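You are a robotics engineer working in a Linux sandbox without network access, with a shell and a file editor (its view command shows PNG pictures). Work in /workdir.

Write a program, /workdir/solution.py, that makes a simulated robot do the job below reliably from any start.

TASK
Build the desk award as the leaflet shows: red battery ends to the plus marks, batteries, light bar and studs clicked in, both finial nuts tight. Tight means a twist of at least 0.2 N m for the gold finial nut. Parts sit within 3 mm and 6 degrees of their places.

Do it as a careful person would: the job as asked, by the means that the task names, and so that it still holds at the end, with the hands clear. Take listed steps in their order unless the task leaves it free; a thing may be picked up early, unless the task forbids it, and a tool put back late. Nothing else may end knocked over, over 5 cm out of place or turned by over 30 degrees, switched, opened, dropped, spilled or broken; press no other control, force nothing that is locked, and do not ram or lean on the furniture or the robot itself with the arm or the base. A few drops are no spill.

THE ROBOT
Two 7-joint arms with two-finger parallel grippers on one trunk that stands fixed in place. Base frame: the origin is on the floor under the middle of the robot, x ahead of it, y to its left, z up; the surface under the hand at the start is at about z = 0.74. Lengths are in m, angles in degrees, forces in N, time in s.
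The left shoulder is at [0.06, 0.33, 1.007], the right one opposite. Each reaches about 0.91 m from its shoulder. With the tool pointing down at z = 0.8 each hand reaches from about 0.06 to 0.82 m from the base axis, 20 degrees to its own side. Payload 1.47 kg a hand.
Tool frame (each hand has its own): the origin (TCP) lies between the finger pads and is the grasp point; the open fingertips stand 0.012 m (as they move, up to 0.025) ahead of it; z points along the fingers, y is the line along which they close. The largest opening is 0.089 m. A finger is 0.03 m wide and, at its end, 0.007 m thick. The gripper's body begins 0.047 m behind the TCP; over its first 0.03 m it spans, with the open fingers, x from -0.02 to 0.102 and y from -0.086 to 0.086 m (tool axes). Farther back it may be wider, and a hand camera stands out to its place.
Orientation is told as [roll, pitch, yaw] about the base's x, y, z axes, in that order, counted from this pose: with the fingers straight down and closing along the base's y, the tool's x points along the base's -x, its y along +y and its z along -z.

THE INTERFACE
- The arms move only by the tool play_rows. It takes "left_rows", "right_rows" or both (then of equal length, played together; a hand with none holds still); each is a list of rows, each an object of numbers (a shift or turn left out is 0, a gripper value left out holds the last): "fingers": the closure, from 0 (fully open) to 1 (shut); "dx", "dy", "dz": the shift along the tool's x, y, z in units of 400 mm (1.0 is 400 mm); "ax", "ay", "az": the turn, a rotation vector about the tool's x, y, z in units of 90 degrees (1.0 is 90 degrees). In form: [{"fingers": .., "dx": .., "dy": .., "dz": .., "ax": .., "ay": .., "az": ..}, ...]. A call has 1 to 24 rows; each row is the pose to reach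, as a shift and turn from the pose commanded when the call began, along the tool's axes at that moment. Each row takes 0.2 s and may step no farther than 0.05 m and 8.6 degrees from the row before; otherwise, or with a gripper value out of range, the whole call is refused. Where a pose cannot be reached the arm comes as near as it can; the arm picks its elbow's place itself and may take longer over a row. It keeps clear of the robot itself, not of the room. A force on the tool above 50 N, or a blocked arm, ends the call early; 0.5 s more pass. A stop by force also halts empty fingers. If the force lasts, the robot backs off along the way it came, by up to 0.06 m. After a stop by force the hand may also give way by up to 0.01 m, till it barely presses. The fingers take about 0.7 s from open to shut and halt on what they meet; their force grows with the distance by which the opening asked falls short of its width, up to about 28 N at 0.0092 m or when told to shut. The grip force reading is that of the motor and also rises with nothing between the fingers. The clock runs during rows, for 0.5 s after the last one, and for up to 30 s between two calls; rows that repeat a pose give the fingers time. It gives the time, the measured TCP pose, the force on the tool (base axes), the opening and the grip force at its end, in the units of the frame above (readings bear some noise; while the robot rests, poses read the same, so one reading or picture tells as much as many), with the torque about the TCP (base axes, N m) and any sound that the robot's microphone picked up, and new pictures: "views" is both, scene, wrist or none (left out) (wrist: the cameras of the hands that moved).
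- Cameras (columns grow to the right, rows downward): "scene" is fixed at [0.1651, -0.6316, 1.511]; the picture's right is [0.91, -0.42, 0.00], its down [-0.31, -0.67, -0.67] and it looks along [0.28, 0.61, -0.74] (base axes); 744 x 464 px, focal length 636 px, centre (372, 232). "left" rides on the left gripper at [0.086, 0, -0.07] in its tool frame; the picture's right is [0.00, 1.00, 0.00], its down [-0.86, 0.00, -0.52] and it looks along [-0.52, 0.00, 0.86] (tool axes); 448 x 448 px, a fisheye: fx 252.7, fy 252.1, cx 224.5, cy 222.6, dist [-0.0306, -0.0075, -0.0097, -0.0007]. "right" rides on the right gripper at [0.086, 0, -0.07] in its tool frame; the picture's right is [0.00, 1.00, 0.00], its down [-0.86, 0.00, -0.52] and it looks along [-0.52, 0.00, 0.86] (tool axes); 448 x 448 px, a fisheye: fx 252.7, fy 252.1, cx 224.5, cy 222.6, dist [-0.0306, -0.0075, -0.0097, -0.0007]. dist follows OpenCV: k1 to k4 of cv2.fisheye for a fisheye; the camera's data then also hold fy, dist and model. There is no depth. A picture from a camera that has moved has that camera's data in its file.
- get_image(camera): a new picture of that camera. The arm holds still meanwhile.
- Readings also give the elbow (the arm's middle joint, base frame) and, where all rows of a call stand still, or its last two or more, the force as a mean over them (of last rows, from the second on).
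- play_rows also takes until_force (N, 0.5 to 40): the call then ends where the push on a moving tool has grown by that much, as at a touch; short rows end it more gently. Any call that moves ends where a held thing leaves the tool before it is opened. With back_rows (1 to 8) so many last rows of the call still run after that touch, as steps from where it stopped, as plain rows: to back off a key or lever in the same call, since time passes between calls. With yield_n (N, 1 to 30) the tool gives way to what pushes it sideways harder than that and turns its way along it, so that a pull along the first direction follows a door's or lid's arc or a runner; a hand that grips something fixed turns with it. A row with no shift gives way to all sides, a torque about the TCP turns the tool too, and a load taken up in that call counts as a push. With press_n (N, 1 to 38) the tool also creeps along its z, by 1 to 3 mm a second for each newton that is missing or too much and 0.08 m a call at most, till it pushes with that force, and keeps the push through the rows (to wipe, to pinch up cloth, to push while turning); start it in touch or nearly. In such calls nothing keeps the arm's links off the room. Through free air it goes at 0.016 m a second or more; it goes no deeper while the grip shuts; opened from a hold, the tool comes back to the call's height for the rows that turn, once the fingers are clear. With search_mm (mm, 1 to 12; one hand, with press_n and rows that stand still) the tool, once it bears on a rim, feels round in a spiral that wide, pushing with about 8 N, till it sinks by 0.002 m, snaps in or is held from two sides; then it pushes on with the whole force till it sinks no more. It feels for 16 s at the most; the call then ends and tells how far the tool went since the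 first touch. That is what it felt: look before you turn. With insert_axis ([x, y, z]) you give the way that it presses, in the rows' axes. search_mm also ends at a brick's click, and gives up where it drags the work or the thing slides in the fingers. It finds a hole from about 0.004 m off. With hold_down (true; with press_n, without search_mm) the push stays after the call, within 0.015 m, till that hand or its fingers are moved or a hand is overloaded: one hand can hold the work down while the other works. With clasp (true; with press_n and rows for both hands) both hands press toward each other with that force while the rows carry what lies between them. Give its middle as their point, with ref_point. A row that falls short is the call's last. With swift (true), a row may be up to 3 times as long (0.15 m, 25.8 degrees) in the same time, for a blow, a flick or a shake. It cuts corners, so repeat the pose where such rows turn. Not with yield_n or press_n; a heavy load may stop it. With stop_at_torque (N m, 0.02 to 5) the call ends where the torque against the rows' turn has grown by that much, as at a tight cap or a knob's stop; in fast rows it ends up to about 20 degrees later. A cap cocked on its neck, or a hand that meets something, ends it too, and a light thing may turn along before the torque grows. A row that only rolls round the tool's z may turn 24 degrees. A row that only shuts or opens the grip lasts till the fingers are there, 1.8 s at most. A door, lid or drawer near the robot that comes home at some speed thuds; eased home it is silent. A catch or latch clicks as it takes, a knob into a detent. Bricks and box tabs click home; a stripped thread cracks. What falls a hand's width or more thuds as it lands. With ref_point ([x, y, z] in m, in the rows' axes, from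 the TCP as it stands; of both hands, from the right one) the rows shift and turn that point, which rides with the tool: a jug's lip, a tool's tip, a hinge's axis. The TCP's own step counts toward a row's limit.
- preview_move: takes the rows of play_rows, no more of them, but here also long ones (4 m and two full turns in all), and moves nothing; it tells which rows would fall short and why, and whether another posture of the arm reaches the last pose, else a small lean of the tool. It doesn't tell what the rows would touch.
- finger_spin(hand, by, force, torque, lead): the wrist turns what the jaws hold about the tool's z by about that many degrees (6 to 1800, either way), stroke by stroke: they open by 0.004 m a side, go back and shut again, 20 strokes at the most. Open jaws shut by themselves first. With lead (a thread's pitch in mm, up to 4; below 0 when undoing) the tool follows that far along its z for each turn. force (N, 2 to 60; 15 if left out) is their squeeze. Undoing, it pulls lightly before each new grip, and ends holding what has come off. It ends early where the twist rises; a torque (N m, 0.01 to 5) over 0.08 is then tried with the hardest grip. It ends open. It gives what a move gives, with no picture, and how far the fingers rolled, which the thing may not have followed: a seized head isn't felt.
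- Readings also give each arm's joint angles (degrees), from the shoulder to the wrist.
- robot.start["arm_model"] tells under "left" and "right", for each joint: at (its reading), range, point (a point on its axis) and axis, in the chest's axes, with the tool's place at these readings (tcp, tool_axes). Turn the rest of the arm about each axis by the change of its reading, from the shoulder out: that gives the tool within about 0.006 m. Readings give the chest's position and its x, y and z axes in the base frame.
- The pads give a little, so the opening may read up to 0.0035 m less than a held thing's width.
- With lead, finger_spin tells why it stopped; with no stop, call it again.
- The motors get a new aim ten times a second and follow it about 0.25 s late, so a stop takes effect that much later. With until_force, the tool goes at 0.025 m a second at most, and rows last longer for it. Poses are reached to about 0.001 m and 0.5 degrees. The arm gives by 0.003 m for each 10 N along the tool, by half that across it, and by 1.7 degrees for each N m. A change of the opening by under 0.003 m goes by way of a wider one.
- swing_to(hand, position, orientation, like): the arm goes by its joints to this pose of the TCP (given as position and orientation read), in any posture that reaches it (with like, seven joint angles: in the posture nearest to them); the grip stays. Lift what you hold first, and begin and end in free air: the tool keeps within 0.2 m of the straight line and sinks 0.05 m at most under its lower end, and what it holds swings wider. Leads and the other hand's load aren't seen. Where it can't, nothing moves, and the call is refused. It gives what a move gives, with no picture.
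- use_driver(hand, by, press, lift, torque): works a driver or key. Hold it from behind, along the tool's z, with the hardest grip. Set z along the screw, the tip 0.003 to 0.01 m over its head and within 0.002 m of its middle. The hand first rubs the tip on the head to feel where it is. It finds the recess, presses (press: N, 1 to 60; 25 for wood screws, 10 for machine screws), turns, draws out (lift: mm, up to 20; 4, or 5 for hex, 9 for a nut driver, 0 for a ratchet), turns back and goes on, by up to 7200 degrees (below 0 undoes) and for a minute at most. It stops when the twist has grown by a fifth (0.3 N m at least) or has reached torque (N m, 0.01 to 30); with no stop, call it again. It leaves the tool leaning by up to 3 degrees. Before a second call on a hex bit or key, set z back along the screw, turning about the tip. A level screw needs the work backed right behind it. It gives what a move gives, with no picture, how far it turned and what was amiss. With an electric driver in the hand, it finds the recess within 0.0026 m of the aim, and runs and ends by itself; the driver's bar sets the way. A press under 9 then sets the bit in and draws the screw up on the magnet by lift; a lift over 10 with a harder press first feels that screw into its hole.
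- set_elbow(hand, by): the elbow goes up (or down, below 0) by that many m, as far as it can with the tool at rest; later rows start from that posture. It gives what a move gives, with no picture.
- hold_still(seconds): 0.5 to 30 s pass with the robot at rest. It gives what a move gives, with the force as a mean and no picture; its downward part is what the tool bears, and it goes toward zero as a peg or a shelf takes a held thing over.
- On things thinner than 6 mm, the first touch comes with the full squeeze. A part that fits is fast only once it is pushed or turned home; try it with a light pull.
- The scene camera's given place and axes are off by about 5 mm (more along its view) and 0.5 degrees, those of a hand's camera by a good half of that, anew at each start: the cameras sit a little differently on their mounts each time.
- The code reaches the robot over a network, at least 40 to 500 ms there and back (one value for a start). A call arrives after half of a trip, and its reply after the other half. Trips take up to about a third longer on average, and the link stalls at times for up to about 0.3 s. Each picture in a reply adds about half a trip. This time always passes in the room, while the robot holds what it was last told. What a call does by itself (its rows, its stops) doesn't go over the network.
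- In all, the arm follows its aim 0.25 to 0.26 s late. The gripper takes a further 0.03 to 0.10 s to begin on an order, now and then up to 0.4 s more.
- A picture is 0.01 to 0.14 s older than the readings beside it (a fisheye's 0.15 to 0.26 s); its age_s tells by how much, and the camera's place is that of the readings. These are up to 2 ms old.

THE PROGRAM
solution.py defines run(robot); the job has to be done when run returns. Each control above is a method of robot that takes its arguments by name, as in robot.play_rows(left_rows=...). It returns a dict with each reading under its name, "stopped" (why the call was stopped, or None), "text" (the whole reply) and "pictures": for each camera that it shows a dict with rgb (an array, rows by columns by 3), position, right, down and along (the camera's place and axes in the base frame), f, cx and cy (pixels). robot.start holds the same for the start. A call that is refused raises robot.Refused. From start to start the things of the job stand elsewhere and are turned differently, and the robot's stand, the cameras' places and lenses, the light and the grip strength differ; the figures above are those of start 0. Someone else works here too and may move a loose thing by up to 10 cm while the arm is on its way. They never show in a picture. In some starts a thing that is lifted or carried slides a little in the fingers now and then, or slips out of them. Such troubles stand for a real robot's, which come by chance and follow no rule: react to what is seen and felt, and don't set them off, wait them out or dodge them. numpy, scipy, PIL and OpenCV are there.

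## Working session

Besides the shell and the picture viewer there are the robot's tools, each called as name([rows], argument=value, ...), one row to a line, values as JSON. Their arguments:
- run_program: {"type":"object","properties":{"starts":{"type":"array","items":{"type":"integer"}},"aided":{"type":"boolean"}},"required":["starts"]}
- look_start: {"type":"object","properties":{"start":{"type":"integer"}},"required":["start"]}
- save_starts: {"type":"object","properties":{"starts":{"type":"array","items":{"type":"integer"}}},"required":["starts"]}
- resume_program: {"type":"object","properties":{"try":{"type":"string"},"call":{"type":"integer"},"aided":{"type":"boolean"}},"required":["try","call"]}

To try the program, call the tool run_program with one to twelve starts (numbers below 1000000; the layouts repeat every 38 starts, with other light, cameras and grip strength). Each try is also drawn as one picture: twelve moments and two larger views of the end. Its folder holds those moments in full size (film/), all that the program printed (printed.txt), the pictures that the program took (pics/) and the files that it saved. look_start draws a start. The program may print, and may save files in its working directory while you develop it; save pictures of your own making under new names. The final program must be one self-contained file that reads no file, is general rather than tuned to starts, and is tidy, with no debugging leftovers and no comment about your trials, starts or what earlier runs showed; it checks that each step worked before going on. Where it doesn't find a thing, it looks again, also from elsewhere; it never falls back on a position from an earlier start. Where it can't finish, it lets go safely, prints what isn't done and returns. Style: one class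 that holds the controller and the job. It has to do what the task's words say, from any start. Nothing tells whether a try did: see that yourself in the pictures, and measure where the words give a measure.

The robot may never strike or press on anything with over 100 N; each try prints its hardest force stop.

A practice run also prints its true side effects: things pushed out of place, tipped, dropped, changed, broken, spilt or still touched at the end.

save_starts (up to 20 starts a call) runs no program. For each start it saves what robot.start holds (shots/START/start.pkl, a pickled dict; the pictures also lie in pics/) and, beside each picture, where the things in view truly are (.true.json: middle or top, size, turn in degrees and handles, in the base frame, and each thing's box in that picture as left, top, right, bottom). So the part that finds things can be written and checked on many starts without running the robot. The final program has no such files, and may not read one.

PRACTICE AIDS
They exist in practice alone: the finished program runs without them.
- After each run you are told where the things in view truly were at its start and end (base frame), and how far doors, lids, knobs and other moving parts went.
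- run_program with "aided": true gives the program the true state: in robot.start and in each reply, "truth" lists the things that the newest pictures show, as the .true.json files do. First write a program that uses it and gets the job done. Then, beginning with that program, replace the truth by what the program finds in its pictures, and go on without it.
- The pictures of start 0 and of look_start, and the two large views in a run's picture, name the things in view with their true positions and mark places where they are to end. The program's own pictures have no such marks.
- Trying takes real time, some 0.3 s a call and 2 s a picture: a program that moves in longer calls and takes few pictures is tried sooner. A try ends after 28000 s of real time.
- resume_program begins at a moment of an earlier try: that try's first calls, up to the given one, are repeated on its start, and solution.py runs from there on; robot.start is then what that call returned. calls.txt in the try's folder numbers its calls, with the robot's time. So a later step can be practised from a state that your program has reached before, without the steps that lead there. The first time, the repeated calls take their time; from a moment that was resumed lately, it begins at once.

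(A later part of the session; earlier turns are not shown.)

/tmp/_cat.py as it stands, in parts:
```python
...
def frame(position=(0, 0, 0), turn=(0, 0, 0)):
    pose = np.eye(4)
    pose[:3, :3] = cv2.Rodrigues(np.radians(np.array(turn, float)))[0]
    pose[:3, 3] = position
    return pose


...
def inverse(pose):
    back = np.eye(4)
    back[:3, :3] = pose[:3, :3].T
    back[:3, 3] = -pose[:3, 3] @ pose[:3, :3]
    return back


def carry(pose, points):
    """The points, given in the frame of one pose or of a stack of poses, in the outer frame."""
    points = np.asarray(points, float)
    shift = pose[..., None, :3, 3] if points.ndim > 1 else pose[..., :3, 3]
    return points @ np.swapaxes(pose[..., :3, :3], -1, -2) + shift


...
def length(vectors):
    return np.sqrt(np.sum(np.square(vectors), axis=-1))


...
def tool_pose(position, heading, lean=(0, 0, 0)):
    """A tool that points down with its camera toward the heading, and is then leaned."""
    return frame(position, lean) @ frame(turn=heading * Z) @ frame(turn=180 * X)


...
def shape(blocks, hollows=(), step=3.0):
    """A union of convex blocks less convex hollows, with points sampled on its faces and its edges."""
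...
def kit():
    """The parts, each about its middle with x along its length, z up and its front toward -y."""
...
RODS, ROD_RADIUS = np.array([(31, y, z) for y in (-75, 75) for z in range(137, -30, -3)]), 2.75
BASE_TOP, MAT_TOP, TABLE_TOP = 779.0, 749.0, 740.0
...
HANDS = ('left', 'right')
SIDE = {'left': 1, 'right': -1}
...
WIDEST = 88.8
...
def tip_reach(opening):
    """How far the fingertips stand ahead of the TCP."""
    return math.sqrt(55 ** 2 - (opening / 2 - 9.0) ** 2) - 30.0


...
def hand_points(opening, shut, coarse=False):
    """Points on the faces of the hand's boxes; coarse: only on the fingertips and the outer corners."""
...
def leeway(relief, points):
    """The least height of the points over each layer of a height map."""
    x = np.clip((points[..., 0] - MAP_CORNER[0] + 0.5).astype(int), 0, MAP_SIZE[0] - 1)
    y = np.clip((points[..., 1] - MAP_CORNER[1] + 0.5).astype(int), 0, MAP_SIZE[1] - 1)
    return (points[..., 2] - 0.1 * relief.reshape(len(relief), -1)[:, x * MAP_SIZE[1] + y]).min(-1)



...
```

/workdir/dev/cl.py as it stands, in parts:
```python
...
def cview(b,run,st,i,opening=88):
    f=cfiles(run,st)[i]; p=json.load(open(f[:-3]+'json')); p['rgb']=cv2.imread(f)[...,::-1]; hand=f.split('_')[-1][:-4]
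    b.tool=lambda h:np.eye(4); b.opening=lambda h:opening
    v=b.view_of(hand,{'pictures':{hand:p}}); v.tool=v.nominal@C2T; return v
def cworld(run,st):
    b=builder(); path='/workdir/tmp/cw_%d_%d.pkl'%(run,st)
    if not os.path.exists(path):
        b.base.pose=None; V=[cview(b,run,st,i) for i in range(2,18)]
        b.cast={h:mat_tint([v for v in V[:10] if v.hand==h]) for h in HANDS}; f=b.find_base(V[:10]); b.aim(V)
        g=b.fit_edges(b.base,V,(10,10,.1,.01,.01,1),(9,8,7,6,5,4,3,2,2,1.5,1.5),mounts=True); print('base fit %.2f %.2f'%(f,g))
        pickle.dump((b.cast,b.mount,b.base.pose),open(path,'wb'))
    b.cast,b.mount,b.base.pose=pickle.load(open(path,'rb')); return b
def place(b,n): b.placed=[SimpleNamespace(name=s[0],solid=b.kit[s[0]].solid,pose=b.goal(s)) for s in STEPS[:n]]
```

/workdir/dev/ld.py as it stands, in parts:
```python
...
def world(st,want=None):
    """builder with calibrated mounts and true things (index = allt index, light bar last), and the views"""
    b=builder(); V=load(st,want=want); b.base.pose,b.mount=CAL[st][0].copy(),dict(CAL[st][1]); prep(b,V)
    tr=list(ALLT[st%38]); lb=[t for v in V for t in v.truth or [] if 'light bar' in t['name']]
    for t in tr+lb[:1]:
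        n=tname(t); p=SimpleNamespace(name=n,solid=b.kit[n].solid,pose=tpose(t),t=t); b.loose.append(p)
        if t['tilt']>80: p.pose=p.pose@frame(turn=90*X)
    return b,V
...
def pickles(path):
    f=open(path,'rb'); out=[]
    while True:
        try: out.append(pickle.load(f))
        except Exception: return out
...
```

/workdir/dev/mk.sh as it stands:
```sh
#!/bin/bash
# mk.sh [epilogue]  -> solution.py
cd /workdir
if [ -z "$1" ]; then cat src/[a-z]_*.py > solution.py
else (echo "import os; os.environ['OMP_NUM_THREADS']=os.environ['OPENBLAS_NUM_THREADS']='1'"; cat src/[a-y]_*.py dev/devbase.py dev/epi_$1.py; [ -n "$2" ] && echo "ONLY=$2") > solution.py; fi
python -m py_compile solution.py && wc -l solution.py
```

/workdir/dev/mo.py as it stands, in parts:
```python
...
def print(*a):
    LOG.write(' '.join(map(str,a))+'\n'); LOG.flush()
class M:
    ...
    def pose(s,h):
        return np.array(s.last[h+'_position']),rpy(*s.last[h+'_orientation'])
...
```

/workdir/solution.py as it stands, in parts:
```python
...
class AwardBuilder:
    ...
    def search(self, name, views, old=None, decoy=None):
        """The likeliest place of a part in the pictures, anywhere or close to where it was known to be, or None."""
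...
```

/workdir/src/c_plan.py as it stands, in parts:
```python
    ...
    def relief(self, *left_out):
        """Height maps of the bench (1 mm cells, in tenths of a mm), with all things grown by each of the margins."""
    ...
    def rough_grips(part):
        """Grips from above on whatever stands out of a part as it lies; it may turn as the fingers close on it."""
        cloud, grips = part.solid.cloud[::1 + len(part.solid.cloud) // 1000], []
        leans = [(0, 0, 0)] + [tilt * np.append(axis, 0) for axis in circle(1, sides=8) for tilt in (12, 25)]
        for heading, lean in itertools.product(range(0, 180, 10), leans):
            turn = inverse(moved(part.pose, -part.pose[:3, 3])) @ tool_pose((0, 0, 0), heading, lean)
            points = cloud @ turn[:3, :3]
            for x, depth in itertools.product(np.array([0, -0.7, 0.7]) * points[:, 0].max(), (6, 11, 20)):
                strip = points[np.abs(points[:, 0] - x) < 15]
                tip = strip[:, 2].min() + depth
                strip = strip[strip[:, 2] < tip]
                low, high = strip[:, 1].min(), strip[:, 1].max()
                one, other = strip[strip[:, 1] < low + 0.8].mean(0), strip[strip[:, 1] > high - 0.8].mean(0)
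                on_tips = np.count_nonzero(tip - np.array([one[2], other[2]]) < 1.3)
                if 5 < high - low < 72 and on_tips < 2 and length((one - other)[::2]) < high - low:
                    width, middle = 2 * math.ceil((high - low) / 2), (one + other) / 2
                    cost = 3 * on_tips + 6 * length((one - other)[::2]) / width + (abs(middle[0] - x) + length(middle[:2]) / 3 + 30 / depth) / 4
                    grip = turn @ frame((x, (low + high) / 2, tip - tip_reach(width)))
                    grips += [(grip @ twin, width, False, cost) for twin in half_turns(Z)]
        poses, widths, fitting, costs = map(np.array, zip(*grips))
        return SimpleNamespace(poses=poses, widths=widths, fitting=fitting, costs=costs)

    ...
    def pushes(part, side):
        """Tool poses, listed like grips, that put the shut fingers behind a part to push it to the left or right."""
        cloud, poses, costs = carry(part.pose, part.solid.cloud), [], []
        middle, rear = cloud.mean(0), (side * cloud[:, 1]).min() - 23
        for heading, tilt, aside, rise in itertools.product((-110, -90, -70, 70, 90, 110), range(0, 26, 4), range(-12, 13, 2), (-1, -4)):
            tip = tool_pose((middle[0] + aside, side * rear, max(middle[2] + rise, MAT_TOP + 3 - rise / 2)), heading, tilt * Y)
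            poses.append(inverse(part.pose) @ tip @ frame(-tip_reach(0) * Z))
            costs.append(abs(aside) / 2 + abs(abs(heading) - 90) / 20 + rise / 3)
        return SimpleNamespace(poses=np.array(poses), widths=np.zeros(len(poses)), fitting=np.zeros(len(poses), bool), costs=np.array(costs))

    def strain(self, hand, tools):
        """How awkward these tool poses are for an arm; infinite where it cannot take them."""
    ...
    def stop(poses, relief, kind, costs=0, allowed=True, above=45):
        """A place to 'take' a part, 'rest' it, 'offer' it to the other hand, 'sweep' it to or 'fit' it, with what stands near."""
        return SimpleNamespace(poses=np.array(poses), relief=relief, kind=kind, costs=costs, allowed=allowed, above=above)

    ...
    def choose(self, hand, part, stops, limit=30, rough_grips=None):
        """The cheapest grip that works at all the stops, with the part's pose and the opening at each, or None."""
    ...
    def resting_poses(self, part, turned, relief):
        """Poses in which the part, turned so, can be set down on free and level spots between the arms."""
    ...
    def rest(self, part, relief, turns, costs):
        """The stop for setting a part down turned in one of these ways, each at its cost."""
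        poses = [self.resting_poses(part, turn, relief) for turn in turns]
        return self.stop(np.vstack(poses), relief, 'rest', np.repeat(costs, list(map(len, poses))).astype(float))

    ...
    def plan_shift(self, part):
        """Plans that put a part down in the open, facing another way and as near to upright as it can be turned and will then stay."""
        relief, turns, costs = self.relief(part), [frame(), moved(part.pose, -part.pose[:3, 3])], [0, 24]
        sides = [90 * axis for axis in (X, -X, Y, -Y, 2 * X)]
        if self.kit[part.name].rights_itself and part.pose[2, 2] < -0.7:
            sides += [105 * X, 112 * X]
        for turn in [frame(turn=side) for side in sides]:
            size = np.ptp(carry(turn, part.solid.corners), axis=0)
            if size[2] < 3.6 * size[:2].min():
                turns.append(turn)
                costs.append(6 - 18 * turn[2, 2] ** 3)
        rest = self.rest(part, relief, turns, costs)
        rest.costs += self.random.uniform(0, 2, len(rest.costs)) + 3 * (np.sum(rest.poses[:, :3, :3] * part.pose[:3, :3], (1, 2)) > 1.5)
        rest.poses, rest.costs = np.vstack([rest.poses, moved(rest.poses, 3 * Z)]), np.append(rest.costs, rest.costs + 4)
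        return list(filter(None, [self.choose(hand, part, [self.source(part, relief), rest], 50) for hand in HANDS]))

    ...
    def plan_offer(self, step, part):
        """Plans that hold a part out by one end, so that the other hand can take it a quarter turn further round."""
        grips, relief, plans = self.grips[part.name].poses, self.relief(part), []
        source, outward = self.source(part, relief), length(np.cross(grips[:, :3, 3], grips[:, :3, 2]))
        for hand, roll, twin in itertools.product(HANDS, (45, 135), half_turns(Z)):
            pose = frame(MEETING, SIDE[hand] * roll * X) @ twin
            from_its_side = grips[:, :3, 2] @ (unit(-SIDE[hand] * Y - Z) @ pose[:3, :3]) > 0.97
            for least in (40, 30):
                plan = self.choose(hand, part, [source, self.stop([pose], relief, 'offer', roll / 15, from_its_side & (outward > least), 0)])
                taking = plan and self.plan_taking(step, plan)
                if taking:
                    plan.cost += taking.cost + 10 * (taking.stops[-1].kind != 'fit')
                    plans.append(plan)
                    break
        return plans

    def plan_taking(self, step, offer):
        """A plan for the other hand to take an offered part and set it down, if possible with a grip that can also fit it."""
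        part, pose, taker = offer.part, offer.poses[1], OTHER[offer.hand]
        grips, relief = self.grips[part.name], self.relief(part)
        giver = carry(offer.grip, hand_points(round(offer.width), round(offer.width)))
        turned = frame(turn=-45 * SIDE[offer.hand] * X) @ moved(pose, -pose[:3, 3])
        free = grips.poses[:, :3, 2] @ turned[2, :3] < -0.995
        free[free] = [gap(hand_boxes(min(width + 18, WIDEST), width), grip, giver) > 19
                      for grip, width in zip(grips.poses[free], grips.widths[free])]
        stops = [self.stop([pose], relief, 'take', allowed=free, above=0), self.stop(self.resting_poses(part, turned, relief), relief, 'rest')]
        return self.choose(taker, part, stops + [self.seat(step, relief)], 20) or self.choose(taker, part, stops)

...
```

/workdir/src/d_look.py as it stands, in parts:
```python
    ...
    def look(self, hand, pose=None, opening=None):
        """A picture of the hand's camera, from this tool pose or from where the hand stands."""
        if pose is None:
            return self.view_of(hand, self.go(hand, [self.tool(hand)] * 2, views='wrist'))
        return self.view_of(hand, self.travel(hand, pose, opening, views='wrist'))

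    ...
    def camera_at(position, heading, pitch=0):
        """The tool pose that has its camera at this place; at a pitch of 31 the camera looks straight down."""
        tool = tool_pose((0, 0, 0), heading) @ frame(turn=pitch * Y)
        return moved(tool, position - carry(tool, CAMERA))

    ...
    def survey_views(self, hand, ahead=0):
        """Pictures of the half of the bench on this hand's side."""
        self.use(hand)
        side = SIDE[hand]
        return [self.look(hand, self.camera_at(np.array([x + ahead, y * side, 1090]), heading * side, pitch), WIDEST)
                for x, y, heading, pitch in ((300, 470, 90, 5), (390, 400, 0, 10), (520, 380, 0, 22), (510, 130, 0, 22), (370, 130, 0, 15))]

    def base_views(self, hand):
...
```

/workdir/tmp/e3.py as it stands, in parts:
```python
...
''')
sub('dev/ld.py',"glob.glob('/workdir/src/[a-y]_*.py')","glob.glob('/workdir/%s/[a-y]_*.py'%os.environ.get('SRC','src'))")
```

```bash
cd /workdir && ls dev; cat dev/t_gap.py; cat dev/par.sh
```

```text
cam.py
chk.py
cl.py
devbase.py
drops.py
ed.py
epi_data.py
epi_elb.py
epi_job.py
epi_pop.py
exp_drift.py
exp_near.py
exp_slide.py
fit0.py
fitbase.py
ins.py
ld.py
mk.sh
mo.py
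par.sh
pics.py
pv.py
rep.sh
step.sh
t_bat.py
t_bo.py
t_bw.py
t_cal.py
t_cal2.py
t_case.py
t_case2.py
t_chk.py
t_close.py
t_col.py
t_dbg.py
t_dbg2.py
t_dim.py
t_face.py
t_fb.py
t_fb2.py
t_find.py
t_fix.py
t_g.py
t_g2.py
t_gap.py
t_geom.py
t_in.py
t_j.py
t_lb.py
t_lb2.py
t_lb3.py
t_lb4.py
t_lb5.py
t_lb6.py
t_lb7.py
t_lost.py
t_mv.py
t_near.py
t_near2.py
t_nut.py
t_nut2.py
t_nut3.py
t_nut4.py
t_plan.py
t_plan2.py
t_plan3.py
t_plus.py
t_re.py
t_refine.py
t_reg.py
t_shown.py
t_tr.py
t_train.py
t_tumble.py
t_v.py
t_v2.py
t_why.py
t_x.py
tbsum.py
truth.py
vw.py
vz.py
# parts lying at random near the base's walls / behind it: is there a plan?
exec(open('/workdir/dev/ld.py').read())
for seed in eval(sys.argv[1]):
    rng=np.random.default_rng(seed); b=builder(); b.base.pose=frame((rng.choice([425,475,525,575]),rng.choice([-70,-20,30,80,130]),BASE_TOP))
    n=int(rng.choice([1,2,4,5,6,7,8,9,11,12,13,14,15,16])); step=STEPS[n]; b.failed={h:[] for h in HANDS}
    b.placed=[SimpleNamespace(name=s[0],solid=b.kit[s[0]].solid,pose=b.goal(s)) for s in STEPS[:n]]
    solid=b.kit[step[0]].solid; R=b.relief()
    while True:
        side=frame(turn=[0*X,90*X,-90*X,180*X][rng.integers(4)]) if step[0] not in('pillar','name panel','crest') else frame(turn=90*X)
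        if step[0]=='nut' and side[2,2]<.5: side=frame(turn=rng.choice([90,133])*X)
        if step[0]=='stud' and abs(side[2,2])<.5: continue
        p=frame((*(b.base.pose[:2,3]+rng.uniform((62,-150),(125,150))),0),rng.uniform(0,360)*Z)@side
        p[2,3]=MAT_TOP-carry(p,solid.corners)[:,2].min()
        if leeway(R[:1],carry(p,solid.cloud))[0]>-1.5: break
    part=SimpleNamespace(name=step[0],solid=solid,pose=p); b.loose=[part]; t0=time.time()
    pl=b.plan(step,[part])
    print(seed,step[0],(p-b.base.pose)[:2,3].round().astype(int).tolist(),'bx%d'%b.base.pose[0,3],'NONE' if not pl else ('ROUGH'*pl.rough+pl.stops[1].kind)+' %.0f w%d'%(pl.cost,pl.width),'%.0fs'%(time.time()-t0),flush=True)
#!/bin/bash
# par.sh script a b : runs starts a..b-1 on two processes
timeout 560 python $1 "range($2,$3,2)" $4 > /workdir/tmp/o1.txt 2>&1 &
timeout 560 python $1 "range($2+1,$3,2)" $4 > /workdir/tmp/o2.txt 2>&1; wait
cat /workdir/tmp/o1.txt /workdir/tmp/o2.txt | cut -c1-${W:-420}
```

```bash
cd /workdir && cat > tmp/t5.py <<'E'
exec(open('/workdir/dev/cl.py').read())
b=cworld(26,327); V=[cview(b,26,327,i) for i in range(2,18)]
b.loose=[]; b.placed=[]
for _ in range(2):
    f=b.search('nut',V); b.loose.append(f); print(f.pose[:3,3].round(),f.fit,f.share)
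nuts=b.loose[:]
place(b,14)
f=b.search('crest',[cview(b,26,327,i,24) for i in (136,137)]); print(f.pose.round(1))
w=dict(n=0,mount=b.mount,cast=b.cast,base=b.base.pose,loose=[(p.name,p.pose) for p in nuts+[f]],placed=[(p.name,p.pose) for p in b.placed],held={})
pickle.dump(w,open('/workdir/runs/026_start327/world.pkl','wb')); print(b.base.pose.round(1))
E
timeout 500 python tmp/t5.py; dev/mk.sh job "None;RES=(26,327,0)"; tail -2 solution.py
```

```text
[ 372. -216.  763.] 0.8528708385007996 0.91735146652026
[ 434. -305.  763.] 0.8873422353189799 0.8542225784625942
[[ 6.000e-01 -8.000e-01  3.000e-01  5.924e+02]
 [ 4.000e-01 -1.000e-01 -9.000e-01 -1.105e+02]
 [ 8.000e-01  6.000e-01  2.000e-01  7.668e+02]
 [ 0.000e+00  0.000e+00  0.000e+00  1.000e+00]]
[[  1.   -0.   -0.  475.9]
 [  0.    1.   -0.  -70.3]
 [  0.    0.    1.  779. ]
 [  0.    0.    0.    1. ]]
2074 solution.py
    log('END',len(b.placed),b.T(),'cpu%d'%time.process_time())
ONLY=None;RES=(26,327,0)
```

resume_program(try="026_start327", call=472, aided=true)

```text
start 327: the program ran to its end; ended at 2170 s after 504 calls; force stops 0; side effects: none; picture: runs/027_start327/film.png
truly, at the start (base frame, m): maple battery cover middle [0.32, 0.18, 0.76], turned -90.0 degrees; grooved maple pillar middle [0.555, -0.26, 0.809], turned -90.0 degrees; grooved maple pillar middle [0.555, -0.33, 0.809], turned 90.0 degrees; blue play panel middle [0.549, 0.18, 0.784], turned -90.0 degrees; walnut middle rail middle [0.241, 0.099, 0.748], turned -84.0 degrees; gold name panel middle [0.645, 0.14, 0.759], turned -131.0 degrees; walnut top beam middle [0.353, -0.07, 0.756], turned -90.0 degrees; gold star crest middle [0.5, -0.4, 0.78], turned -90.0 degrees; green battery cell middle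 [0.267, -0.223, 0.756], turned 103.0 degrees; green battery cell middle [0.285, -0.485, 0.747], turned -51.0 degrees; green battery cell middle [0.468, -0.454, 0.753], turned 98.0 degrees; blue star stud middle [0.397, -0.4, 0.754], turned -64.0 degrees; blue star stud middle [0.302, -0.36, 0.754], turned 111.0 degrees; blue star stud middle [0.594, -0.487, 0.745], turned -64.0 degrees; gold finial nut middle [0.433, -0.305, 0.763], turned -67.0 degrees; gold finial nut middle [0.371, -0.216, 0.763], turned 173.0 degrees
truly, at the end (base frame, m): maple battery cover middle [0.449, -0.07, 0.785], turned -90.0 degrees; grooved maple pillar middle [0.506, 0.005, 0.834], turned -89.0 degrees; grooved maple pillar middle [0.506, -0.145, 0.834], turned 88.0 degrees; blue play panel middle [0.505, -0.069, 0.824], turned -90.0 degrees; walnut middle rail middle [0.507, -0.071, 0.866], turned 90.0 degrees; gold name panel middle [0.507, -0.071, 0.882], turned -90.0 degrees; walnut top beam middle [0.505, -0.069, 0.901], turned -90.0 degrees; gold star crest middle [0.573, -0.121, 0.754], turned -15.0 degrees; green battery cell middle [0.449, -0.013, 0.77], turned -90.0 degrees; green battery cell middle [0.449, -0.127, 0.77], turned -91.0 degrees; green battery cell middle [0.449, -0.07, 0.77], turned -90.0 degrees; blue star stud middle [0.449, -0.07, 0.797], turned -17.0 degrees; blue star stud middle [0.449, -0.12, 0.797], turned 125.0 degrees; blue star stud middle [0.449, -0.02, 0.797], turned -18.0 degrees; gold finial nut middle [0.433, -0.305, 0.763], turned -67.0 degrees; gold finial nut middle [0.371, -0.216, 0.763], turned 173.0 degrees
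Stopped: no way is seen to take the crest. Not done: crest, nut, nut.
```

```bash
cd /workdir; cut -c1-220 runs/027_start327/log.txt | head -90
```

```text
STEP crest 0 t1056 c0 v0 cpu1
  re crest d[-2.8,0.3,-0.8] y31 t77 s0.75 f0.75 err[0.6,-1.2,-0.0] ty29,78 v2
  over [590.0,-184.0,766.0] ['crest'] t1080 c8 v3
  found crest [574.0,-121.0,754.0] y-14 t89 s0.98 f0.79
  over [574.0,-121.0,754.0] [] t1091 c11 v6
  re crest d[0.1,0.1,0.0] y-14 t89 s0.98 f0.70 err[1.4,0.2,-0.0] ty-15,90 v9
  over [574.0,-121.0,754.0] [] t1104 c14 v9
  re crest d[-0.1,-0.1,-0.0] y-14 t89 s0.98 f0.71 err[1.2,0.2,-0.0] ty-15,90 v12
  over [574.0,-121.0,754.0] [] t1122 c23 v12
  re crest d[0.1,-0.0,-0.0] y-14 t89 s0.98 f0.70 err[1.3,0.1,-0.0] ty-15,90 v15
  over [574.0,-121.0,754.0] [] t1140 c32 v15
  re crest d[0.3,-0.0,0.0] y-14 t89 s0.98 f0.68 err[1.6,0.1,-0.0] ty-15,90 v18
  SETBACK no way is seen to take the crest t1158 c41 v18
  over [575.0,-121.0,754.0] [] t1158 c41 v18
  re crest d[-0.1,0.1,0.0] y-14 t89 s0.98 f0.69 err[1.4,0.2,0.0] ty-15,90 v21
  over [574.0,-121.0,754.0] [] t1176 c50 v21
  re crest d[-0.0,0.0,-0.0] y-14 t89 s0.98 f0.72 err[1.4,0.2,-0.0] ty-15,90 v24
  over [574.0,-121.0,754.0] [] t1193 c57 v24
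  re crest d[-0.1,-0.1,0.0] y-14 t89 s0.98 f0.70 err[1.3,0.2,-0.0] ty-15,90 v27
  over [574.0,-121.0,754.0] [] t1210 c66 v27
  re crest d[0.1,0.0,-0.0] y-14 t89 s0.98 f0.70 err[1.4,0.2,-0.0] ty-15,90 v30
  SETBACK no way is seen to take the crest t1228 c75 v30
  over [574.0,-121.0,754.0] [] t1228 c75 v30
  re crest d[-0.0,0.1,-0.0] y-14 t89 s0.98 f0.70 err[1.4,0.3,-0.0] ty-15,90 v33
  over [574.0,-121.0,754.0] [] t1246 c84 v33
  re crest d[-0.1,-0.0,0.0] y-14 t89 s0.98 f0.68 err[1.3,0.2,0.0] ty-15,90 v36
  over [574.0,-121.0,754.0] [] t1265 c93 v36
  re crest d[0.0,-0.1,-0.0] y-14 t89 s0.98 f0.71 err[1.3,0.1,-0.0] ty-15,90 v39
  over [574.0,-121.0,754.0] [] t1284 c102 v39
  re crest d[0.0,0.0,-0.0] y-14 t89 s0.98 f0.69 err[1.3,0.2,-0.0] ty-15,90 v42
  SETBACK no way is seen to take the crest t1303 c111 v42
  over [574.0,-121.0,754.0] [] t1303 c111 v42
  re crest d[-0.1,-0.1,0.0] y-14 t89 s0.98 f0.70 err[1.3,0.0,0.0] ty-15,90 v45
  over [574.0,-121.0,754.0] [] t1321 c120 v45
  re crest d[0.1,0.2,-0.0] y-14 t89 s0.98 f0.68 err[1.4,0.2,-0.0] ty-15,90 v48
  over [574.0,-121.0,754.0] [] t1341 c129 v48
  re crest d[-0.1,-0.1,-0.0] y-14 t89 s0.98 f0.69 err[1.3,0.1,-0.0] ty-15,90 v51
  over [574.0,-121.0,754.0] [] t1360 c138 v51
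  re crest d[0.1,-0.1,0.0] y-14 t89 s0.98 f0.69 err[1.4,0.0,-0.0] ty-15,90 v54
  SETBACK no way is seen to take the crest t1378 c147 v54
  over [574.0,-121.0,754.0] [] t1378 c147 v54
  re crest d[-0.2,0.1,-0.0] y-14 t89 s0.98 f0.71 err[1.2,0.1,-0.0] ty-15,90 v57
  over [574.0,-121.0,754.0] [] t1397 c156 v57
  re crest d[0.1,0.1,-0.0] y-14 t89 s0.98 f0.69 err[1.4,0.2,-0.0] ty-15,90 v60
  over [574.0,-121.0,754.0] [] t1414 c163 v60
  re crest d[0.0,-0.0,0.0] y-14 t89 s0.98 f0.68 err[1.4,0.2,-0.0] ty-15,90 v63
  over [574.0,-121.0,754.0] [] t1433 c172 v63
  re crest d[-0.0,-0.0,0.0] y-14 t89 s0.98 f0.67 err[1.4,0.1,-0.0] ty-15,90 v66
  SETBACK no way is seen to take the crest t1451 c181 v66
  over [574.0,-121.0,754.0] [] t1451 c181 v66
  re crest d[-0.0,0.0,-0.0] y-14 t89 s0.98 f0.69 err[1.3,0.2,-0.0] ty-15,90 v69
  over [574.0,-121.0,754.0] [] t1466 c186 v69
  re crest d[0.1,-0.0,0.0] y-14 t89 s0.98 f0.69 err[1.4,0.1,0.0] ty-15,90 v72
  over [574.0,-121.0,754.0] [] t1483 c193 v72
  re crest d[-0.1,0.2,-0.0] y-14 t89 s0.98 f0.68 err[1.3,0.3,-0.0] ty-15,90 v75
  over [574.0,-121.0,754.0] [] t1501 c202 v75
  re crest d[0.0,-0.3,-0.0] y-14 t89 s0.98 f0.68 err[1.4,0.0,-0.0] ty-15,90 v78
  SETBACK no way is seen to take the crest t1520 c211 v78
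  over [574.0,-121.0,754.0] [] t1520 c211 v78
  re crest d[0.0,0.2,0.0] y-14 t89 s0.98 f0.69 err[1.4,0.2,-0.0] ty-15,90 v81
  over [574.0,-121.0,754.0] [] t1539 c220 v81
  re crest d[-0.0,-0.1,0.0] y-14 t89 s0.98 f0.67 err[1.4,0.1,-0.0] ty-15,90 v84
  over [574.0,-121.0,754.0] [] t1558 c229 v84
  re crest d[-0.2,-0.0,0.0] y-14 t89 s0.98 f0.69 err[1.1,0.1,0.0] ty-15,90 v87
  over [574.0,-121.0,754.0] [] t1577 c238 v87
  re crest d[0.3,-0.0,-0.0] y-14 t89 s0.98 f0.70 err[1.4,0.0,-0.0] ty-15,90 v90
  SETBACK no way is seen to take the crest t1596 c247 v90
  over [574.0,-121.0,754.0] [] t1596 c247 v90
  re crest d[-0.1,-0.0,0.0] y-14 t89 s0.98 f0.69 err[1.3,0.0,-0.0] ty-15,90 v93
  over [574.0,-121.0,754.0] [] t1615 c256 v93
  re crest d[-0.0,0.2,-0.0] y-14 t89 s0.98 f0.67 err[1.3,0.2,-0.0] ty-15,90 v96
  over [574.0,-121.0,754.0] [] t1634 c265 v96
  re crest d[0.1,-0.2,-0.0] y-14 t89 s0.98 f0.70 err[1.5,0.0,-0.0] ty-15,90 v99
  over [574.0,-121.0,754.0] [] t1653 c274 v99
  re crest d[-0.1,0.2,0.0] y-14 t89 s0.98 f0.70 err[1.4,0.3,-0.0] ty-15,90 v102
  SETBACK no way is seen to take the crest t1670 c281 v102
  over [574.0,-121.0,754.0] [] t1670 c281 v102
  re crest d[-0.1,-0.1,-0.0] y-14 t89 s0.98 f0.68 err[1.2,0.2,-0.0] ty-15,90 v105
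  over [574.0,-121.0,754.0] [] t1688 c290 v105
  re crest d[0.2,-0.1,0.0] y-14 t89 s0.97 f0.71 err[1.4,0.1,-0.0] ty-15,90 v108
  over [574.0,-121.0,754.0] [] t1703 c295 v108
  re crest d[-0.1,0.1,-0.0] y-14 t89 s0.98 f0.68 err[1.3,0.2,-0.0] ty-15,90 v111
  over [574.0,-121.0,754.0] [] t1721 c304 v111
  re crest d[0.1,0.0,0.0] y-14 t89 s0.98 f0.67 err[1.4,0.2,-0.0] ty-15,90 v114
  SETBACK no way is seen to take the crest t1738 c311 v114
  over [574.0,-121.0,754.0] [] t1738 c311 v114
  re crest d[-0.1,-0.2,-0.0] y-14 t89 s0.98 f0.66 err[1.3,-0.0,-0.0] ty-15,90 v117
  over [574.0,-121.0,754.0] [] t1755 c318 v117
  re crest d[0.0,0.1,-0.0] y-14 t89 s0.98 f0.70 err[1.3,0.1,-0.0] ty-15,90 v120
  over [574.0,-121.0,754.0] [] t1770 c323 v120
```

```bash
cd /workdir && cat > tmp/t6.py <<'E'
exec(open('/workdir/dev/cl.py').read())
b=cworld(26,327); place(b,14); b.failed={h:[] for h in HANDS}
w=pickles('/workdir/runs/027_start327/world.pkl')[20]
b.loose=[SimpleNamespace(name=n,solid=b.kit[n].solid,pose=p) for n,p in w['loose']]
f=[p for p in b.loose if p.name=='crest'][0]; print((f.pose-b.base.pose)[:3,3].round())
R=b.relief(f); rods=carry(b.base.pose,RODS)
P=hand_points(5,0)
for y in (-100,-51,0,75):
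  for z in (753.5,757):
    print('y',y,'z',z)
    for tilt in range(0,30,2):
        row=''
        for x in range(64,126,2):
            t=tool_pose((b.base.pose[0,3]+x,b.base.pose[1,3]+y,z),90,tilt*Y)@frame(-tip_reach(0)*Z)
            l=leeway(R[:3],carry(t,P)); row+='.123'[(l>0).sum()]
        if row.strip('.'): print('%2d'%tilt,row)
for h in HANDS:
  for hd in (-90,90):
    print(h,hd,[float(b.strain(h,tool_pose((574,y,780),hd,6*Y)).round(1)) for y in (-250,-170,-70,80)])
E
timeout 300 python tmp/t6.py
```

```text
[ 99. -51. -25.]
y -100 z 753.5
y -100 z 757
 0 .....................1.........
y -51 z 753.5
y -51 z 757
 0 .....................1.........
y 0 z 753.5
y 0 z 757
 0 .....................1.........
y 75 z 753.5
y 75 z 757
 0 .....................1.........
left -90 [inf, inf, 0.3, 0.2]
left 90 [inf, inf, 1.9, 0.9]
right -90 [0.3, 0.6, 1.0, 2.1]
right 90 [0.2, 0.2, 0.2, 0.4]
```

```bash
cd /workdir && cat src/a_pict.py src/e_see.py
```

```text
# ---------------------------------------------------------------- pictures

def project(view, points):
    """The pixels at which a fisheye picture shows the points."""
    pose = view.pose.astype(points.dtype)
    x, y, z = pose[:3, :3].T @ (points.reshape(-1, 3) - pose[:3, 3]).T
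    off_axis = np.sqrt(x * x + y * y) + 1e-9
    angle = np.minimum(np.arctan2(off_axis, z), 1.3)
    scale = angle * np.polyval(np.array([*view.bend[::-1], 1], points.dtype), angle * angle) / off_axis
    pixels = [float(view.centre[k]) + float(view.focal[k]) * scale * across for k, across in enumerate((x, y))]
    return np.stack(pixels, -1).reshape(*points.shape[:-1], 2)


def sight_lines(view, pixels):
    flat = (pixels - view.centre) / view.focal
    angle = bent = length(flat)
    for _ in range(5):
        angle = bent / np.polyval([*view.bend[::-1], 1], angle * angle)
    return np.column_stack([unit(flat) * np.sin(angle)[:, None], np.cos(angle)]) @ view.pose[:3, :3].T


def in_picture(view, pixels):
    return (length(pixels - view.centre) < 240) & (pixels.min(-1) > 3) & (pixels.max(-1) < len(view.rgb) - 4)


def sample(picture, pixels):
    flat = np.clip(pixels.reshape(-1, 2), 0, len(picture) - 1.001)
    (x, y), (u, v) = flat.astype(int).T, (flat % 1).T[..., None]
    values = (picture[y, x] * (1 - u) + picture[y, x + 1] * u) * (1 - v) + (picture[y + 1, x] * (1 - u) + picture[y + 1, x + 1] * u) * v
    return values.reshape(*pixels.shape[:-1], -1)


def hidden(things, points, eye):
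    """Which of the points lie behind one of the things, seen from the eye."""
    def passage(block):
        near, far = (ends @ block.planes[:, :3].T + block.planes[:, 3] for ends in (starts, end))
        cut = near / (near - far + 1e-9)
        return np.where(near > far, cut, 0).max(1).clip(0), np.where(near < far, cut, 1).min(1).clip(None, 1)

    behind, lines = np.zeros(len(points), bool), unit(points - eye)
    for thing in things:
        middle = carry(thing.pose, thing.solid.bounds.mean(0)) - eye
        close = middle @ middle - np.maximum(lines @ middle, 0) ** 2 < np.sum(np.diff(thing.solid.bounds, axis=0) ** 2) / 4
        close = np.flatnonzero(close & ~behind)
        if len(close):
            starts, end = carry(inverse(thing.pose), points[close]), carry(inverse(thing.pose), eye)
            hollows = [passage(hollow) for hollow in thing.solid.hollows]
            for enter, leave in map(passage, thing.solid.blocks):
                air = sum((np.minimum(leave, until) - np.maximum(enter, since)).clip(0) for since, until in hollows)
                behind[close] |= leave - enter - air > 0.002
    return behind


@functools.lru_cache(128)
def hand_solid(opening):
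    """The parts of a hand that its own camera can see."""
    blocks = [box(*(corners * (1, side, 1)).T, DARK) for corners in hand_boxes(opening)[:7] for side in (1, -1)]
    return SimpleNamespace(blocks=blocks, hollows=[], bounds=np.array([(-40, -95, -150), (40, 95, 25)]))


def own_hand(view):
    return SimpleNamespace(pose=view.tool, solid=hand_solid(round(view.opening)))


def visible_edges(view, thing, others):
    """The numbers of the points on the edges of a thing that a picture should show."""
    solid, eye = thing.solid, view.pose[:3, 3]
    facing = np.einsum('nkj,nj->nk', solid.sides, carry(inverse(thing.pose), eye) - solid.edge) > 0
    points = carry(thing.pose, solid.edge + 0.4 * solid.outward)
    shown = np.flatnonzero((~solid.rounded | (facing[:, 0] != facing[:, 1])) & in_picture(view, project(view, points)))
    return shown[~hidden([own_hand(view), thing, *others], points[shown], eye)]


def edge_matches(view, thing, shown, reach):
    """For each edge point: where it is, how it moves across its edge in the picture, the miss there and its weight."""
    points = carry(thing.pose, thing.solid.edge[shown])
    pixels = project(view, points)
    slopes = np.stack([project(view, points + 0.1 * axis) - pixels for axis in (X, Y, Z)], -1) / 0.1
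    along = unit(np.einsum('nij,nj->ni', slopes, thing.solid.tangent[shown] @ thing.pose[:3, :3].T))
    across = along[:, ::-1] * (-1, 1)
    offsets = np.arange(-reach - 1, reach + 1.1, 0.5)
    strip = pixels[:, None] + offsets[:, None] * across[:, None]
    profile = sum(sample(view.smooth, strip + side * along[:, None]) for side in (-0.8, 0.8)) / 2
    strength, offsets = length(profile[:, 2:] - profile[:, :-2]), offsets[2:-2]
    peaks = strength[:, 1:-1] * (strength[:, 1:-1] >= np.maximum(strength[:, :-2], strength[:, 2:]))
    merit = np.sqrt(peaks) * np.exp(-(offsets / reach) ** 2)
    best, rows = merit.argmax(1), np.arange(len(points))
    before, top, after = (strength[rows, best + k] for k in range(3))
    miss = offsets[best] + 0.5 * np.clip(0.5 * (before - after) / (before - 2 * top + after - 1e-6), -1, 1)
    weight = np.clip((peaks[rows, best] - 3) / 12, 0, 1)
    return points, np.einsum('ni,nij->nj', across, slopes), miss, weight


def robust_step(rows, miss, weight, scale, stiffness, pull):
    """Least squares that heeds outliers little, drawn by a prior of this stiffness toward the pull."""
    step = np.zeros(rows.shape[1])
    for spread in (3, 2, 1.5, 1, 1):
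        trust = weight / (1 + ((miss - rows @ step) / (scale * spread)) ** 2) ** 2 / scale ** 2
        step = np.linalg.solve((rows.T * trust) @ rows + stiffness, (rows.T * trust) @ miss + stiffness @ pull)
    return step


FAR = 9999
FIRM = (0.7, 0.7, 0.5, 0.5, 0.5, 1)

# A pixel has a colour where all of its forms in (log red/green, log blue/green, brightness, 1) are positive.
HUES = {GREEN: [(-17.6, -5.9, -0.9, -3.2), (-2.1, -7.3, 0.5, 1.3)],
        RED: [(13.6, 8.4, 0.2, -2.3)],
        BLUE: [(4.1, 22.1, -0.3, -3.8)],
        GOLD: [(7.0, -8.1, 0.9, 0.3), (-17.8, -12.0, -1.1, -1.4)],
        MAPLE: [(-9.7, -26.5, 0.3, -1.9), (9.0, 12.9, -0.2, 3.4), (6.6, -3.0, 1.1, 0.7)],
        WALNUT: [(33.8, 27.1, -1.1, -1.5), (-12.4, -7.3, -0.5, 3.1), (12.4, -6.3, 1.6, 1.9)],
        WHITE: [(11.0, -8.5, 7.9, -0.5), (-15.9, 6.5, 4.3, -3.0)]}


def tints(smooth):
    red, green, blue = np.log(smooth + 12).transpose(2, 0, 1)
    return np.stack([red - green, blue - green, (red + green + blue) / 3 - 5], -1)


def mat_tint(views):
    """The commonest tan in the pictures of one camera, which tells that camera's colour cast."""
    pixels = np.vstack([tints(view.smooth[20:260:4, 40:410:4]).reshape(-1, 3) for view in views])
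    pixels, tint = pixels[np.abs(pixels[:, 2] - 0.05) < 0.3, :2], np.array([0.11, -0.15])
    for radius in (0.1, 0.08, 0.06, 0.05, 0.05):
        tint = np.median(pixels[length(pixels - tint) < radius], axis=0)
    return tint


def covered(view, thing):
    """The pixels (as flat numbers) on which a thing lies or nearly, and roughly how far off it is there."""
    depth = np.full(view.rgb.shape[:2], FAR, np.uint16)
    rims = [carry(thing.pose, block.rim) for block in thing.solid.blocks]
    for distance, k in sorted(((length(rim - view.pose[:3, 3]).mean(), k) for k, rim in enumerate(rims)), reverse=True):
        pixels = project(view, rims[k]).round().astype(np.int32)
        if in_picture(view, pixels).any():
            cv2.fillConvexPoly(depth, cv2.convexHull(pixels), int(distance))
    depth = cv2.erode(depth, np.ones((5, 5), np.uint8)).ravel()
    return np.flatnonzero(depth < FAR).astype(np.int32), depth[depth < FAR]


def colour_odds(view, cast):
    """For each colour and pixel, from -100 (it is something else) to 100; 0 in glare and where nothing is seen."""
    tint = tints(view.smooth) - np.float32([*cast, 0])
    odds = np.zeros((STEEL + 1, *tint.shape[:2]), np.int8)
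    seen = np.ascontiguousarray(in_picture(view, np.indices(tint.shape[:2]).T))
    seen.ravel()[covered(view, own_hand(view))[0]] = False
    lowest = np.clip(10 * (tint[..., 2] - 0.55), -1, 0)
    for colour, forms in HUES.items():
        values = functools.reduce(np.minimum, [tint @ np.float32(form[:3]) + form[3] for form in forms])
        odds[colour] = 100 * seen * np.clip(values, lowest, 1)
    maybe_shaded_white = (length(tint[..., :2] - (-0.11, 0.11)) < 0.115) & (tint[..., 2] > -0.6)
    odds[WHITE, maybe_shaded_white & (odds[WHITE] < 0)] = 0
    return odds.reshape(len(odds), -1)


def backing(solid, poses, clues, count):
    """For each picture and pose: the pixels for the solid there less those against, all that tell, and all that it fills."""
    some = solid.outer[np.linspace(0, len(solid.outer) - 1, min(count, len(solid.outer))).astype(int)]
    poses, colours = poses.astype(np.float32), solid.colours[some]
    points = carry(poses, solid.skin[some]).astype(np.float32)
    normals = solid.normals[some].astype(np.float32) @ poses[:, :3, :3].transpose(0, 2, 1)
    telling = (colours != STEEL) & ((colours != WHITE) | (normals[..., 2] > 0.5))
    tally = np.zeros((3, len(clues), len(poses)))
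    for k, (view, odds, depth) in enumerate(clues):
        near = np.flatnonzero(length(project(view, poses[:, :3, 3]) - view.centre) < 262)
        toward = view.pose[:3, 3].astype(np.float32) - points[near]
        distance = np.sqrt(np.einsum('pni,pni->pn', toward, toward))
        size = np.einsum('pni,pni->pn', normals[near], toward).clip(0) / (distance * distance * distance)
        size *= telling[near] * np.float32(solid.area * view.focal[0] ** 2 / len(some))
        pixels = (project(view, points[near]) + 0.5).astype(np.int32).clip(0, len(view.rgb) - 1)
        pixels = pixels[..., 1] * len(view.rgb) + pixels[..., 0]
        votes = odds[colours, pixels]
        votes[(votes < 0) & (distance > depth[pixels])] = 0
        votes = votes * size / 100
        tally[:, k, near] = votes.sum(1), np.abs(votes).sum(1), size.sum(1)
    return tally


    # ------------------------------------------------------------ measuring

    def aim(self, views):
        for view in views:
            view.pose = view.nominal @ frame(*self.mount[view.hand].reshape(2, 3))

    def scenery(self, left_out=None):
        if self.base.pose is None:
            return []
        fixed = [SimpleNamespace(name='fixture', solid=solid, pose=self.base.pose) for solid in (self.tray, self.leaflet)]
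        return [thing for thing in [self.base] + self.placed + fixed + self.loose if thing is not left_out]

    @staticmethod
    def is_among(part, parts):
        return any(part is other for other in parts)

    def clues(self, views, solid, itself=None):
        """For each picture: its colour odds for a solid, less what other things account for, and how far off those are."""
        clues, own = [], list(set(solid.colours) - {STEEL})
        closed = any(part.name == 'cover' for part in self.placed)
        for view in views:
            if view.odds is None:
                view.odds = colour_odds(view, self.cast[view.hand])
            odds, depth = view.odds.copy(), np.full(view.odds.shape[1], FAR, np.uint16)
            odds[own] = np.maximum(odds[own], odds[own + [WHITE] * (GOLD in own)].max(0).clip(None, 0))
            kept = covered(view, itself)[0] if itself else []
            unclaimed = odds[:, kept]
            for thing in self.scenery(itself):
                key = id(thing.solid), thing.pose.tobytes()
                if key not in view.masks:
                    view.masks[key] = covered(view, thing)
                pixels, distances = view.masks[key]
                depth[pixels] = np.minimum(depth[pixels], distances)
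                colours = set(thing.solid.colours)
                if thing.name == 'pillar' or thing.name == 'cover' and not closed:
                    colours.add(GOLD)
                elif thing.name == 'base' and closed:
                    colours.remove(WHITE)
                elif thing.name == 'cover':
                    odds[WALNUT, pixels] = view.odds[WALNUT, pixels]
                for colour in colours.intersection(own):
                    odds[colour, pixels] = odds[colour, pixels].clip(None, 0)
            odds[:, kept] = unclaimed
            clues.append((view, odds, depth))
        return clues

    def fit_edges(self, thing, views, spread, reaches=(4, 3, 2, 1.5, 1.5), axes=np.eye(3), prior=None,
                  instead_of=None, mounts=False):
        """Moves a thing till its edges lie on those in the pictures, and returns the share of them that do.

        The spread tells how far it is likely to be off along and about the axes; with mounts, the cameras' seats are fitted too.
        """
        prior, others = thing.pose if prior is None else prior, self.scenery(instead_of or thing)
        thing.fit = thing.support = 0
        stiffness = np.diag(np.array([*spread, *[2, 2, 4, 0.2, 0.2, 0.2] * 2] if mounts else spread, float) ** -2)
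        for number, reach in enumerate(reaches):
            if number % 2 == 0:
                shown = [visible_edges(view, thing, others) for view in views]
            rows, misses, weights = [], [], []
            for view, edges in zip(views, shown):
                if len(edges) > 4:
                    points, slope, miss, weight = edge_matches(view, thing, edges, reach)
                    levers = [np.hstack([slope @ turn, np.radians(np.cross(points - pivot, slope)) @ turn])
                              for turn, pivot in ((axes, thing.pose[:3, 3]), (view.pose[:3, :3], view.pose[:3, 3]))]
                    rows.append(np.hstack([levers[0]] + [-levers[1] * (hand == view.hand) for hand in HANDS if mounts]))
                    misses.append(miss)
                    weights.append(weight)
            if not rows:
                return 0.0
            rows, misses, weights = np.vstack(rows), np.hstack(misses), np.hstack(weights)
            pull = [(prior - thing.pose)[:3, 3] @ axes, turn_of(prior @ inverse(thing.pose)) @ axes]
            pull += [-self.mount[hand] for hand in HANDS if mounts]
            step = robust_step(rows, misses, weights / 8, 0.2 + reach / 4, stiffness, np.hstack(pull))
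            thing.pose = moved(frame(thing.pose[:3, 3], axes @ step[3:6]) @ moved(thing.pose, -thing.pose[:3, 3]), axes @ step[:3])
            if mounts:
                self.mount = {hand: self.mount[hand] + change for hand, change in zip(HANDS, step[6:].reshape(2, 6))}
                self.aim(views)
        found = weights * (np.abs(misses - rows @ step) < 0.9)
        thing.fit, thing.support = found.mean(), np.sum(found - 0.45)
        return thing.fit
```

```bash
cd /workdir && dev/mk.sh && awk 'length>135{print FILENAME": "FNR": "length}' src/*.py; grep -n "dbg\|print(\|open(\|truth" solution.py; python -m pyflakes solution.py 2>&1 | head; python - <<'E'
import ast,re
src=open('/workdir/solution.py').read(); t=ast.parse(src)
names=[n.name for n in ast.walk(t) if isinstance(n,ast.FunctionDef)]+[x.id for n in t.body if isinstance(n,ast.Assign) for tg in n.targets for x in ast.walk(tg) if isinstance(x,ast.Name)]
print([n for n in set(names) if len(re.findall(r'\b%s\b'%n,src))<2])
E
```

```text
1948 solution.py
src/a_pict.py: 31: 136
src/c_plan.py: 89: 144
src/c_plan.py: 100: 137
src/c_plan.py: 104: 141
src/c_plan.py: 296: 136
src/c_plan.py: 330: 141
src/c_plan.py: 347: 143
src/d_look.py: 37: 140
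1930:        print('Setback with the %s: %s' % (step[0], str(setback).split(';')[0]))
1937:            print('The award is built.' if self.has_clicked() else 'Not done: a part has come unclicked under the others.')
1939:            print('Stopped: %s. Not done: %s.' % (trouble, ', '.join(step[0] for step in STEPS[len(self.placed):])))
1944:                print('The hands are not both free and at rest: %s' % trouble)
python3.13: No module named pyflakes
['__init__']
```

```bash
cd /workdir && cat dev/ed.py && cp -r src tmp/src_027 && cat > tmp/e1.py <<'E'
import re
def sub(f,a,b):
    s=open('/workdir/src/'+f).read(); assert s.count(a)==1,(f,a,s.count(a)); open('/workdir/src/'+f,'w').write(s.replace(a,b))
sub('a_pict.py',"""    values = (picture[y, x] * (1 - u) + picture[y, x + 1] * u) * (1 - v) + (picture[y + 1, x] * (1 - u) + picture[y + 1, x + 1] * u) * v
    return values.reshape(*pixels.shape[:-1], -1)""","""    upper, lower = (picture[row, x] * (1 - u) + picture[row, x + 1] * u for row in (y, y + 1))
    return (upper * (1 - v) + lower * v).reshape(*pixels.shape[:-1], -1)""")
sub('c_plan.py',"""                    cost = 3 * on_tips + 6 * length((one - other)[::2]) / width + (abs(middle[0] - x) + length(middle[:2]) / 3 + 30 / depth) / 4
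""","""                    cost = (3 * on_tips + 6 * length((one - other)[::2]) / width
                            + (abs(middle[0] - x) + length(middle[:2]) / 3 + 30 / depth) / 4)
""")
sub('c_plan.py',"""        for heading, tilt, aside, rise in itertools.product((-110, -90, -70, 70, 90, 110), range(0, 26, 4), range(-12, 13, 2), (-1, -4)):
            tip = tool_pose((middle[0] + aside, side * rear, max(middle[2] + rise, MAT_TOP + 3 - rise / 2)), heading, tilt * Y)
            poses.append(inverse(part.pose) @ tip @ frame(-tip_reach(0) * Z))
            costs.append(abs(aside) / 2 + abs(abs(heading) - 90) / 20 + rise / 3)
        return SimpleNamespace(poses=np.array(poses), widths=np.zeros(len(poses)), fitting=np.zeros(len(poses), bool), costs=np.array(costs))
""","""        heights = np.maximum((middle[2] - 4, middle[2], cloud[:, 2].max() - 2.5), MAT_TOP + 4)
        headings, tilts = (-105, -90, -75, 75, 90, 105), (0, 1.5, 3, 6, 10, 15, 22)
        for heading, tilt, aside, height in itertools.product(headings, tilts, range(-14, 15), heights):
            tip = tool_pose((middle[0] + aside, side * rear, height), heading, tilt * Y)
            poses.append(inverse(part.pose) @ tip @ frame(-tip_reach(0) * Z))
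            costs.append(abs(aside) / 2 + abs(abs(heading) - 90) / 20 + (height - middle[2]) / 3)
        shut = np.zeros(len(poses))
        return SimpleNamespace(poses=np.array(poses), widths=shut, fitting=shut > 0, costs=np.array(costs))
""")
sub('c_plan.py',"""        rest.costs += self.random.uniform(0, 2, len(rest.costs)) + 3 * (np.sum(rest.poses[:, :3, :3] * part.pose[:3, :3], (1, 2)) > 1.5)
""","""        much_the_same = np.sum(rest.poses[:, :3, :3] * part.pose[:3, :3], (1, 2)) > 1.5
        rest.costs += self.random.uniform(0, 2, len(rest.costs)) + 3 * much_the_same
""")
sub('c_plan.py',"""                plan = self.choose(hand, part, [source, self.stop([pose], relief, 'offer', roll / 15, from_its_side & (outward > least), 0)])
""","""                offer = self.stop([pose], relief, 'offer', roll / 15, from_its_side & (outward > least), 0)
                plan = self.choose(hand, part, [source, offer])
""")
sub('c_plan.py',"""        stops = [self.stop([pose], relief, 'take', allowed=free, above=0), self.stop(self.resting_poses(part, turned, relief), relief, 'rest')]
""","""        stops = [self.stop([pose], relief, 'take', allowed=free, above=0), self.rest(part, relief, [turned], [0])]
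""")
sub('d_look.py',"""        side = SIDE[hand]
        return [self.look(hand, self.camera_at(np.array([x + ahead, y * side, 1090]), heading * side, pitch), WIDEST)
                for x, y, heading, pitch in ((300, 470, 90, 5), (390, 400, 0, 10), (520, 380, 0, 22), (510, 130, 0, 22), (370, 130, 0, 15))]
""","""        stations = ((300, 470, 90, 5), (390, 400, 0, 10), (520, 380, 0, 22), (510, 130, 0, 22), (370, 130, 0, 15))
        return [self.look(hand, self.camera_at(np.array([x + ahead, y * SIDE[hand], 1090]), heading * SIDE[hand], pitch), WIDEST)
                for x, y, heading, pitch in stations]
""")
E
python tmp/e1.py && dev/mk.sh && awk 'length>135{print FILENAME": "FNR": "length}' src/*.py; head -c 600 dev/ld.py; grep -h NONE tmp/o1.txt tmp/o2.txt
```

```text
def sub(f,a,b,n=1):
    p=f if '/' in f else 'src/'+f
    s=open(p).read(); assert s.count(a)>=1,(f,a); assert n!=1 or s.count(a)==1,(f,a,s.count(a)); open(p,'w').write(s.replace(a,b))
def method(f,name,new):
    """replace a whole def (method or function) by new text"""
    import re
    p=f if '/' in f else 'src/'+f
    s=open(p).read(); m=re.search(r'^( *)(@staticmethod\n *)?def %s\('%name,s,re.M); assert m,(f,name)
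    ind=len(m.group(1)); rest=s[m.end():]
    e=re.search(r'\n\n+(?= {0,%d}\S)'%ind,rest)
    end=m.end()+e.start()+1 if e else len(s)
    open(p,'w').write(s[:m.start()]+new.lstrip('\n').rstrip()+'\n'+s[end:] if new.strip() else s[:m.start()]+s[end:].lstrip('\n'))
1954 solution.py
import os; os.environ['OMP_NUM_THREADS']=os.environ['OPENBLAS_NUM_THREADS']='1'
import pickle,glob,time,sys
_src=''.join(open(f).read() for f in sorted(glob.glob('/workdir/%s/[a-y]_*.py'%os.environ.get('SRC','src'))))
open('/tmp/_cat.py','w').write(_src)
exec(compile(_src,'/tmp/_cat.py','exec')); exec(open('/workdir/dev/truth.py').read())
cv2.setNumThreads(1)
ALLT=pickle.load(open('/workdir/tmp/allt.pkl','rb'))
def rundir(st,run='*'): return sorted(d for d in glob.glob(f'/workdir/runs/{run}_start{st}') if os.path.exists(d+'/views.pkl'))[-1]
def load(st,run='01[0-2]',want=None):
    if run=='0132 nut [82, 56] bx575 NONE 1s
64 nut [88, 17] bx525 NONE 1s
92 nut [84, -50] bx475 NONE 1s
96 crest [97, -3] bx575 NONE 1s
7 name panel [94, -1] bx575 NONE 2s
15 name panel [85, 26] bx575 NONE 1s
25 crest [97, 2] bx525 NONE 1s
49 crest [87, 37] bx425 NONE 1s
57 crest [97, 44] bx425 NONE 1s
79 nut [92, -38] bx425 NONE 2s
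105 nut [94, -31] bx475 NONE 2s
```

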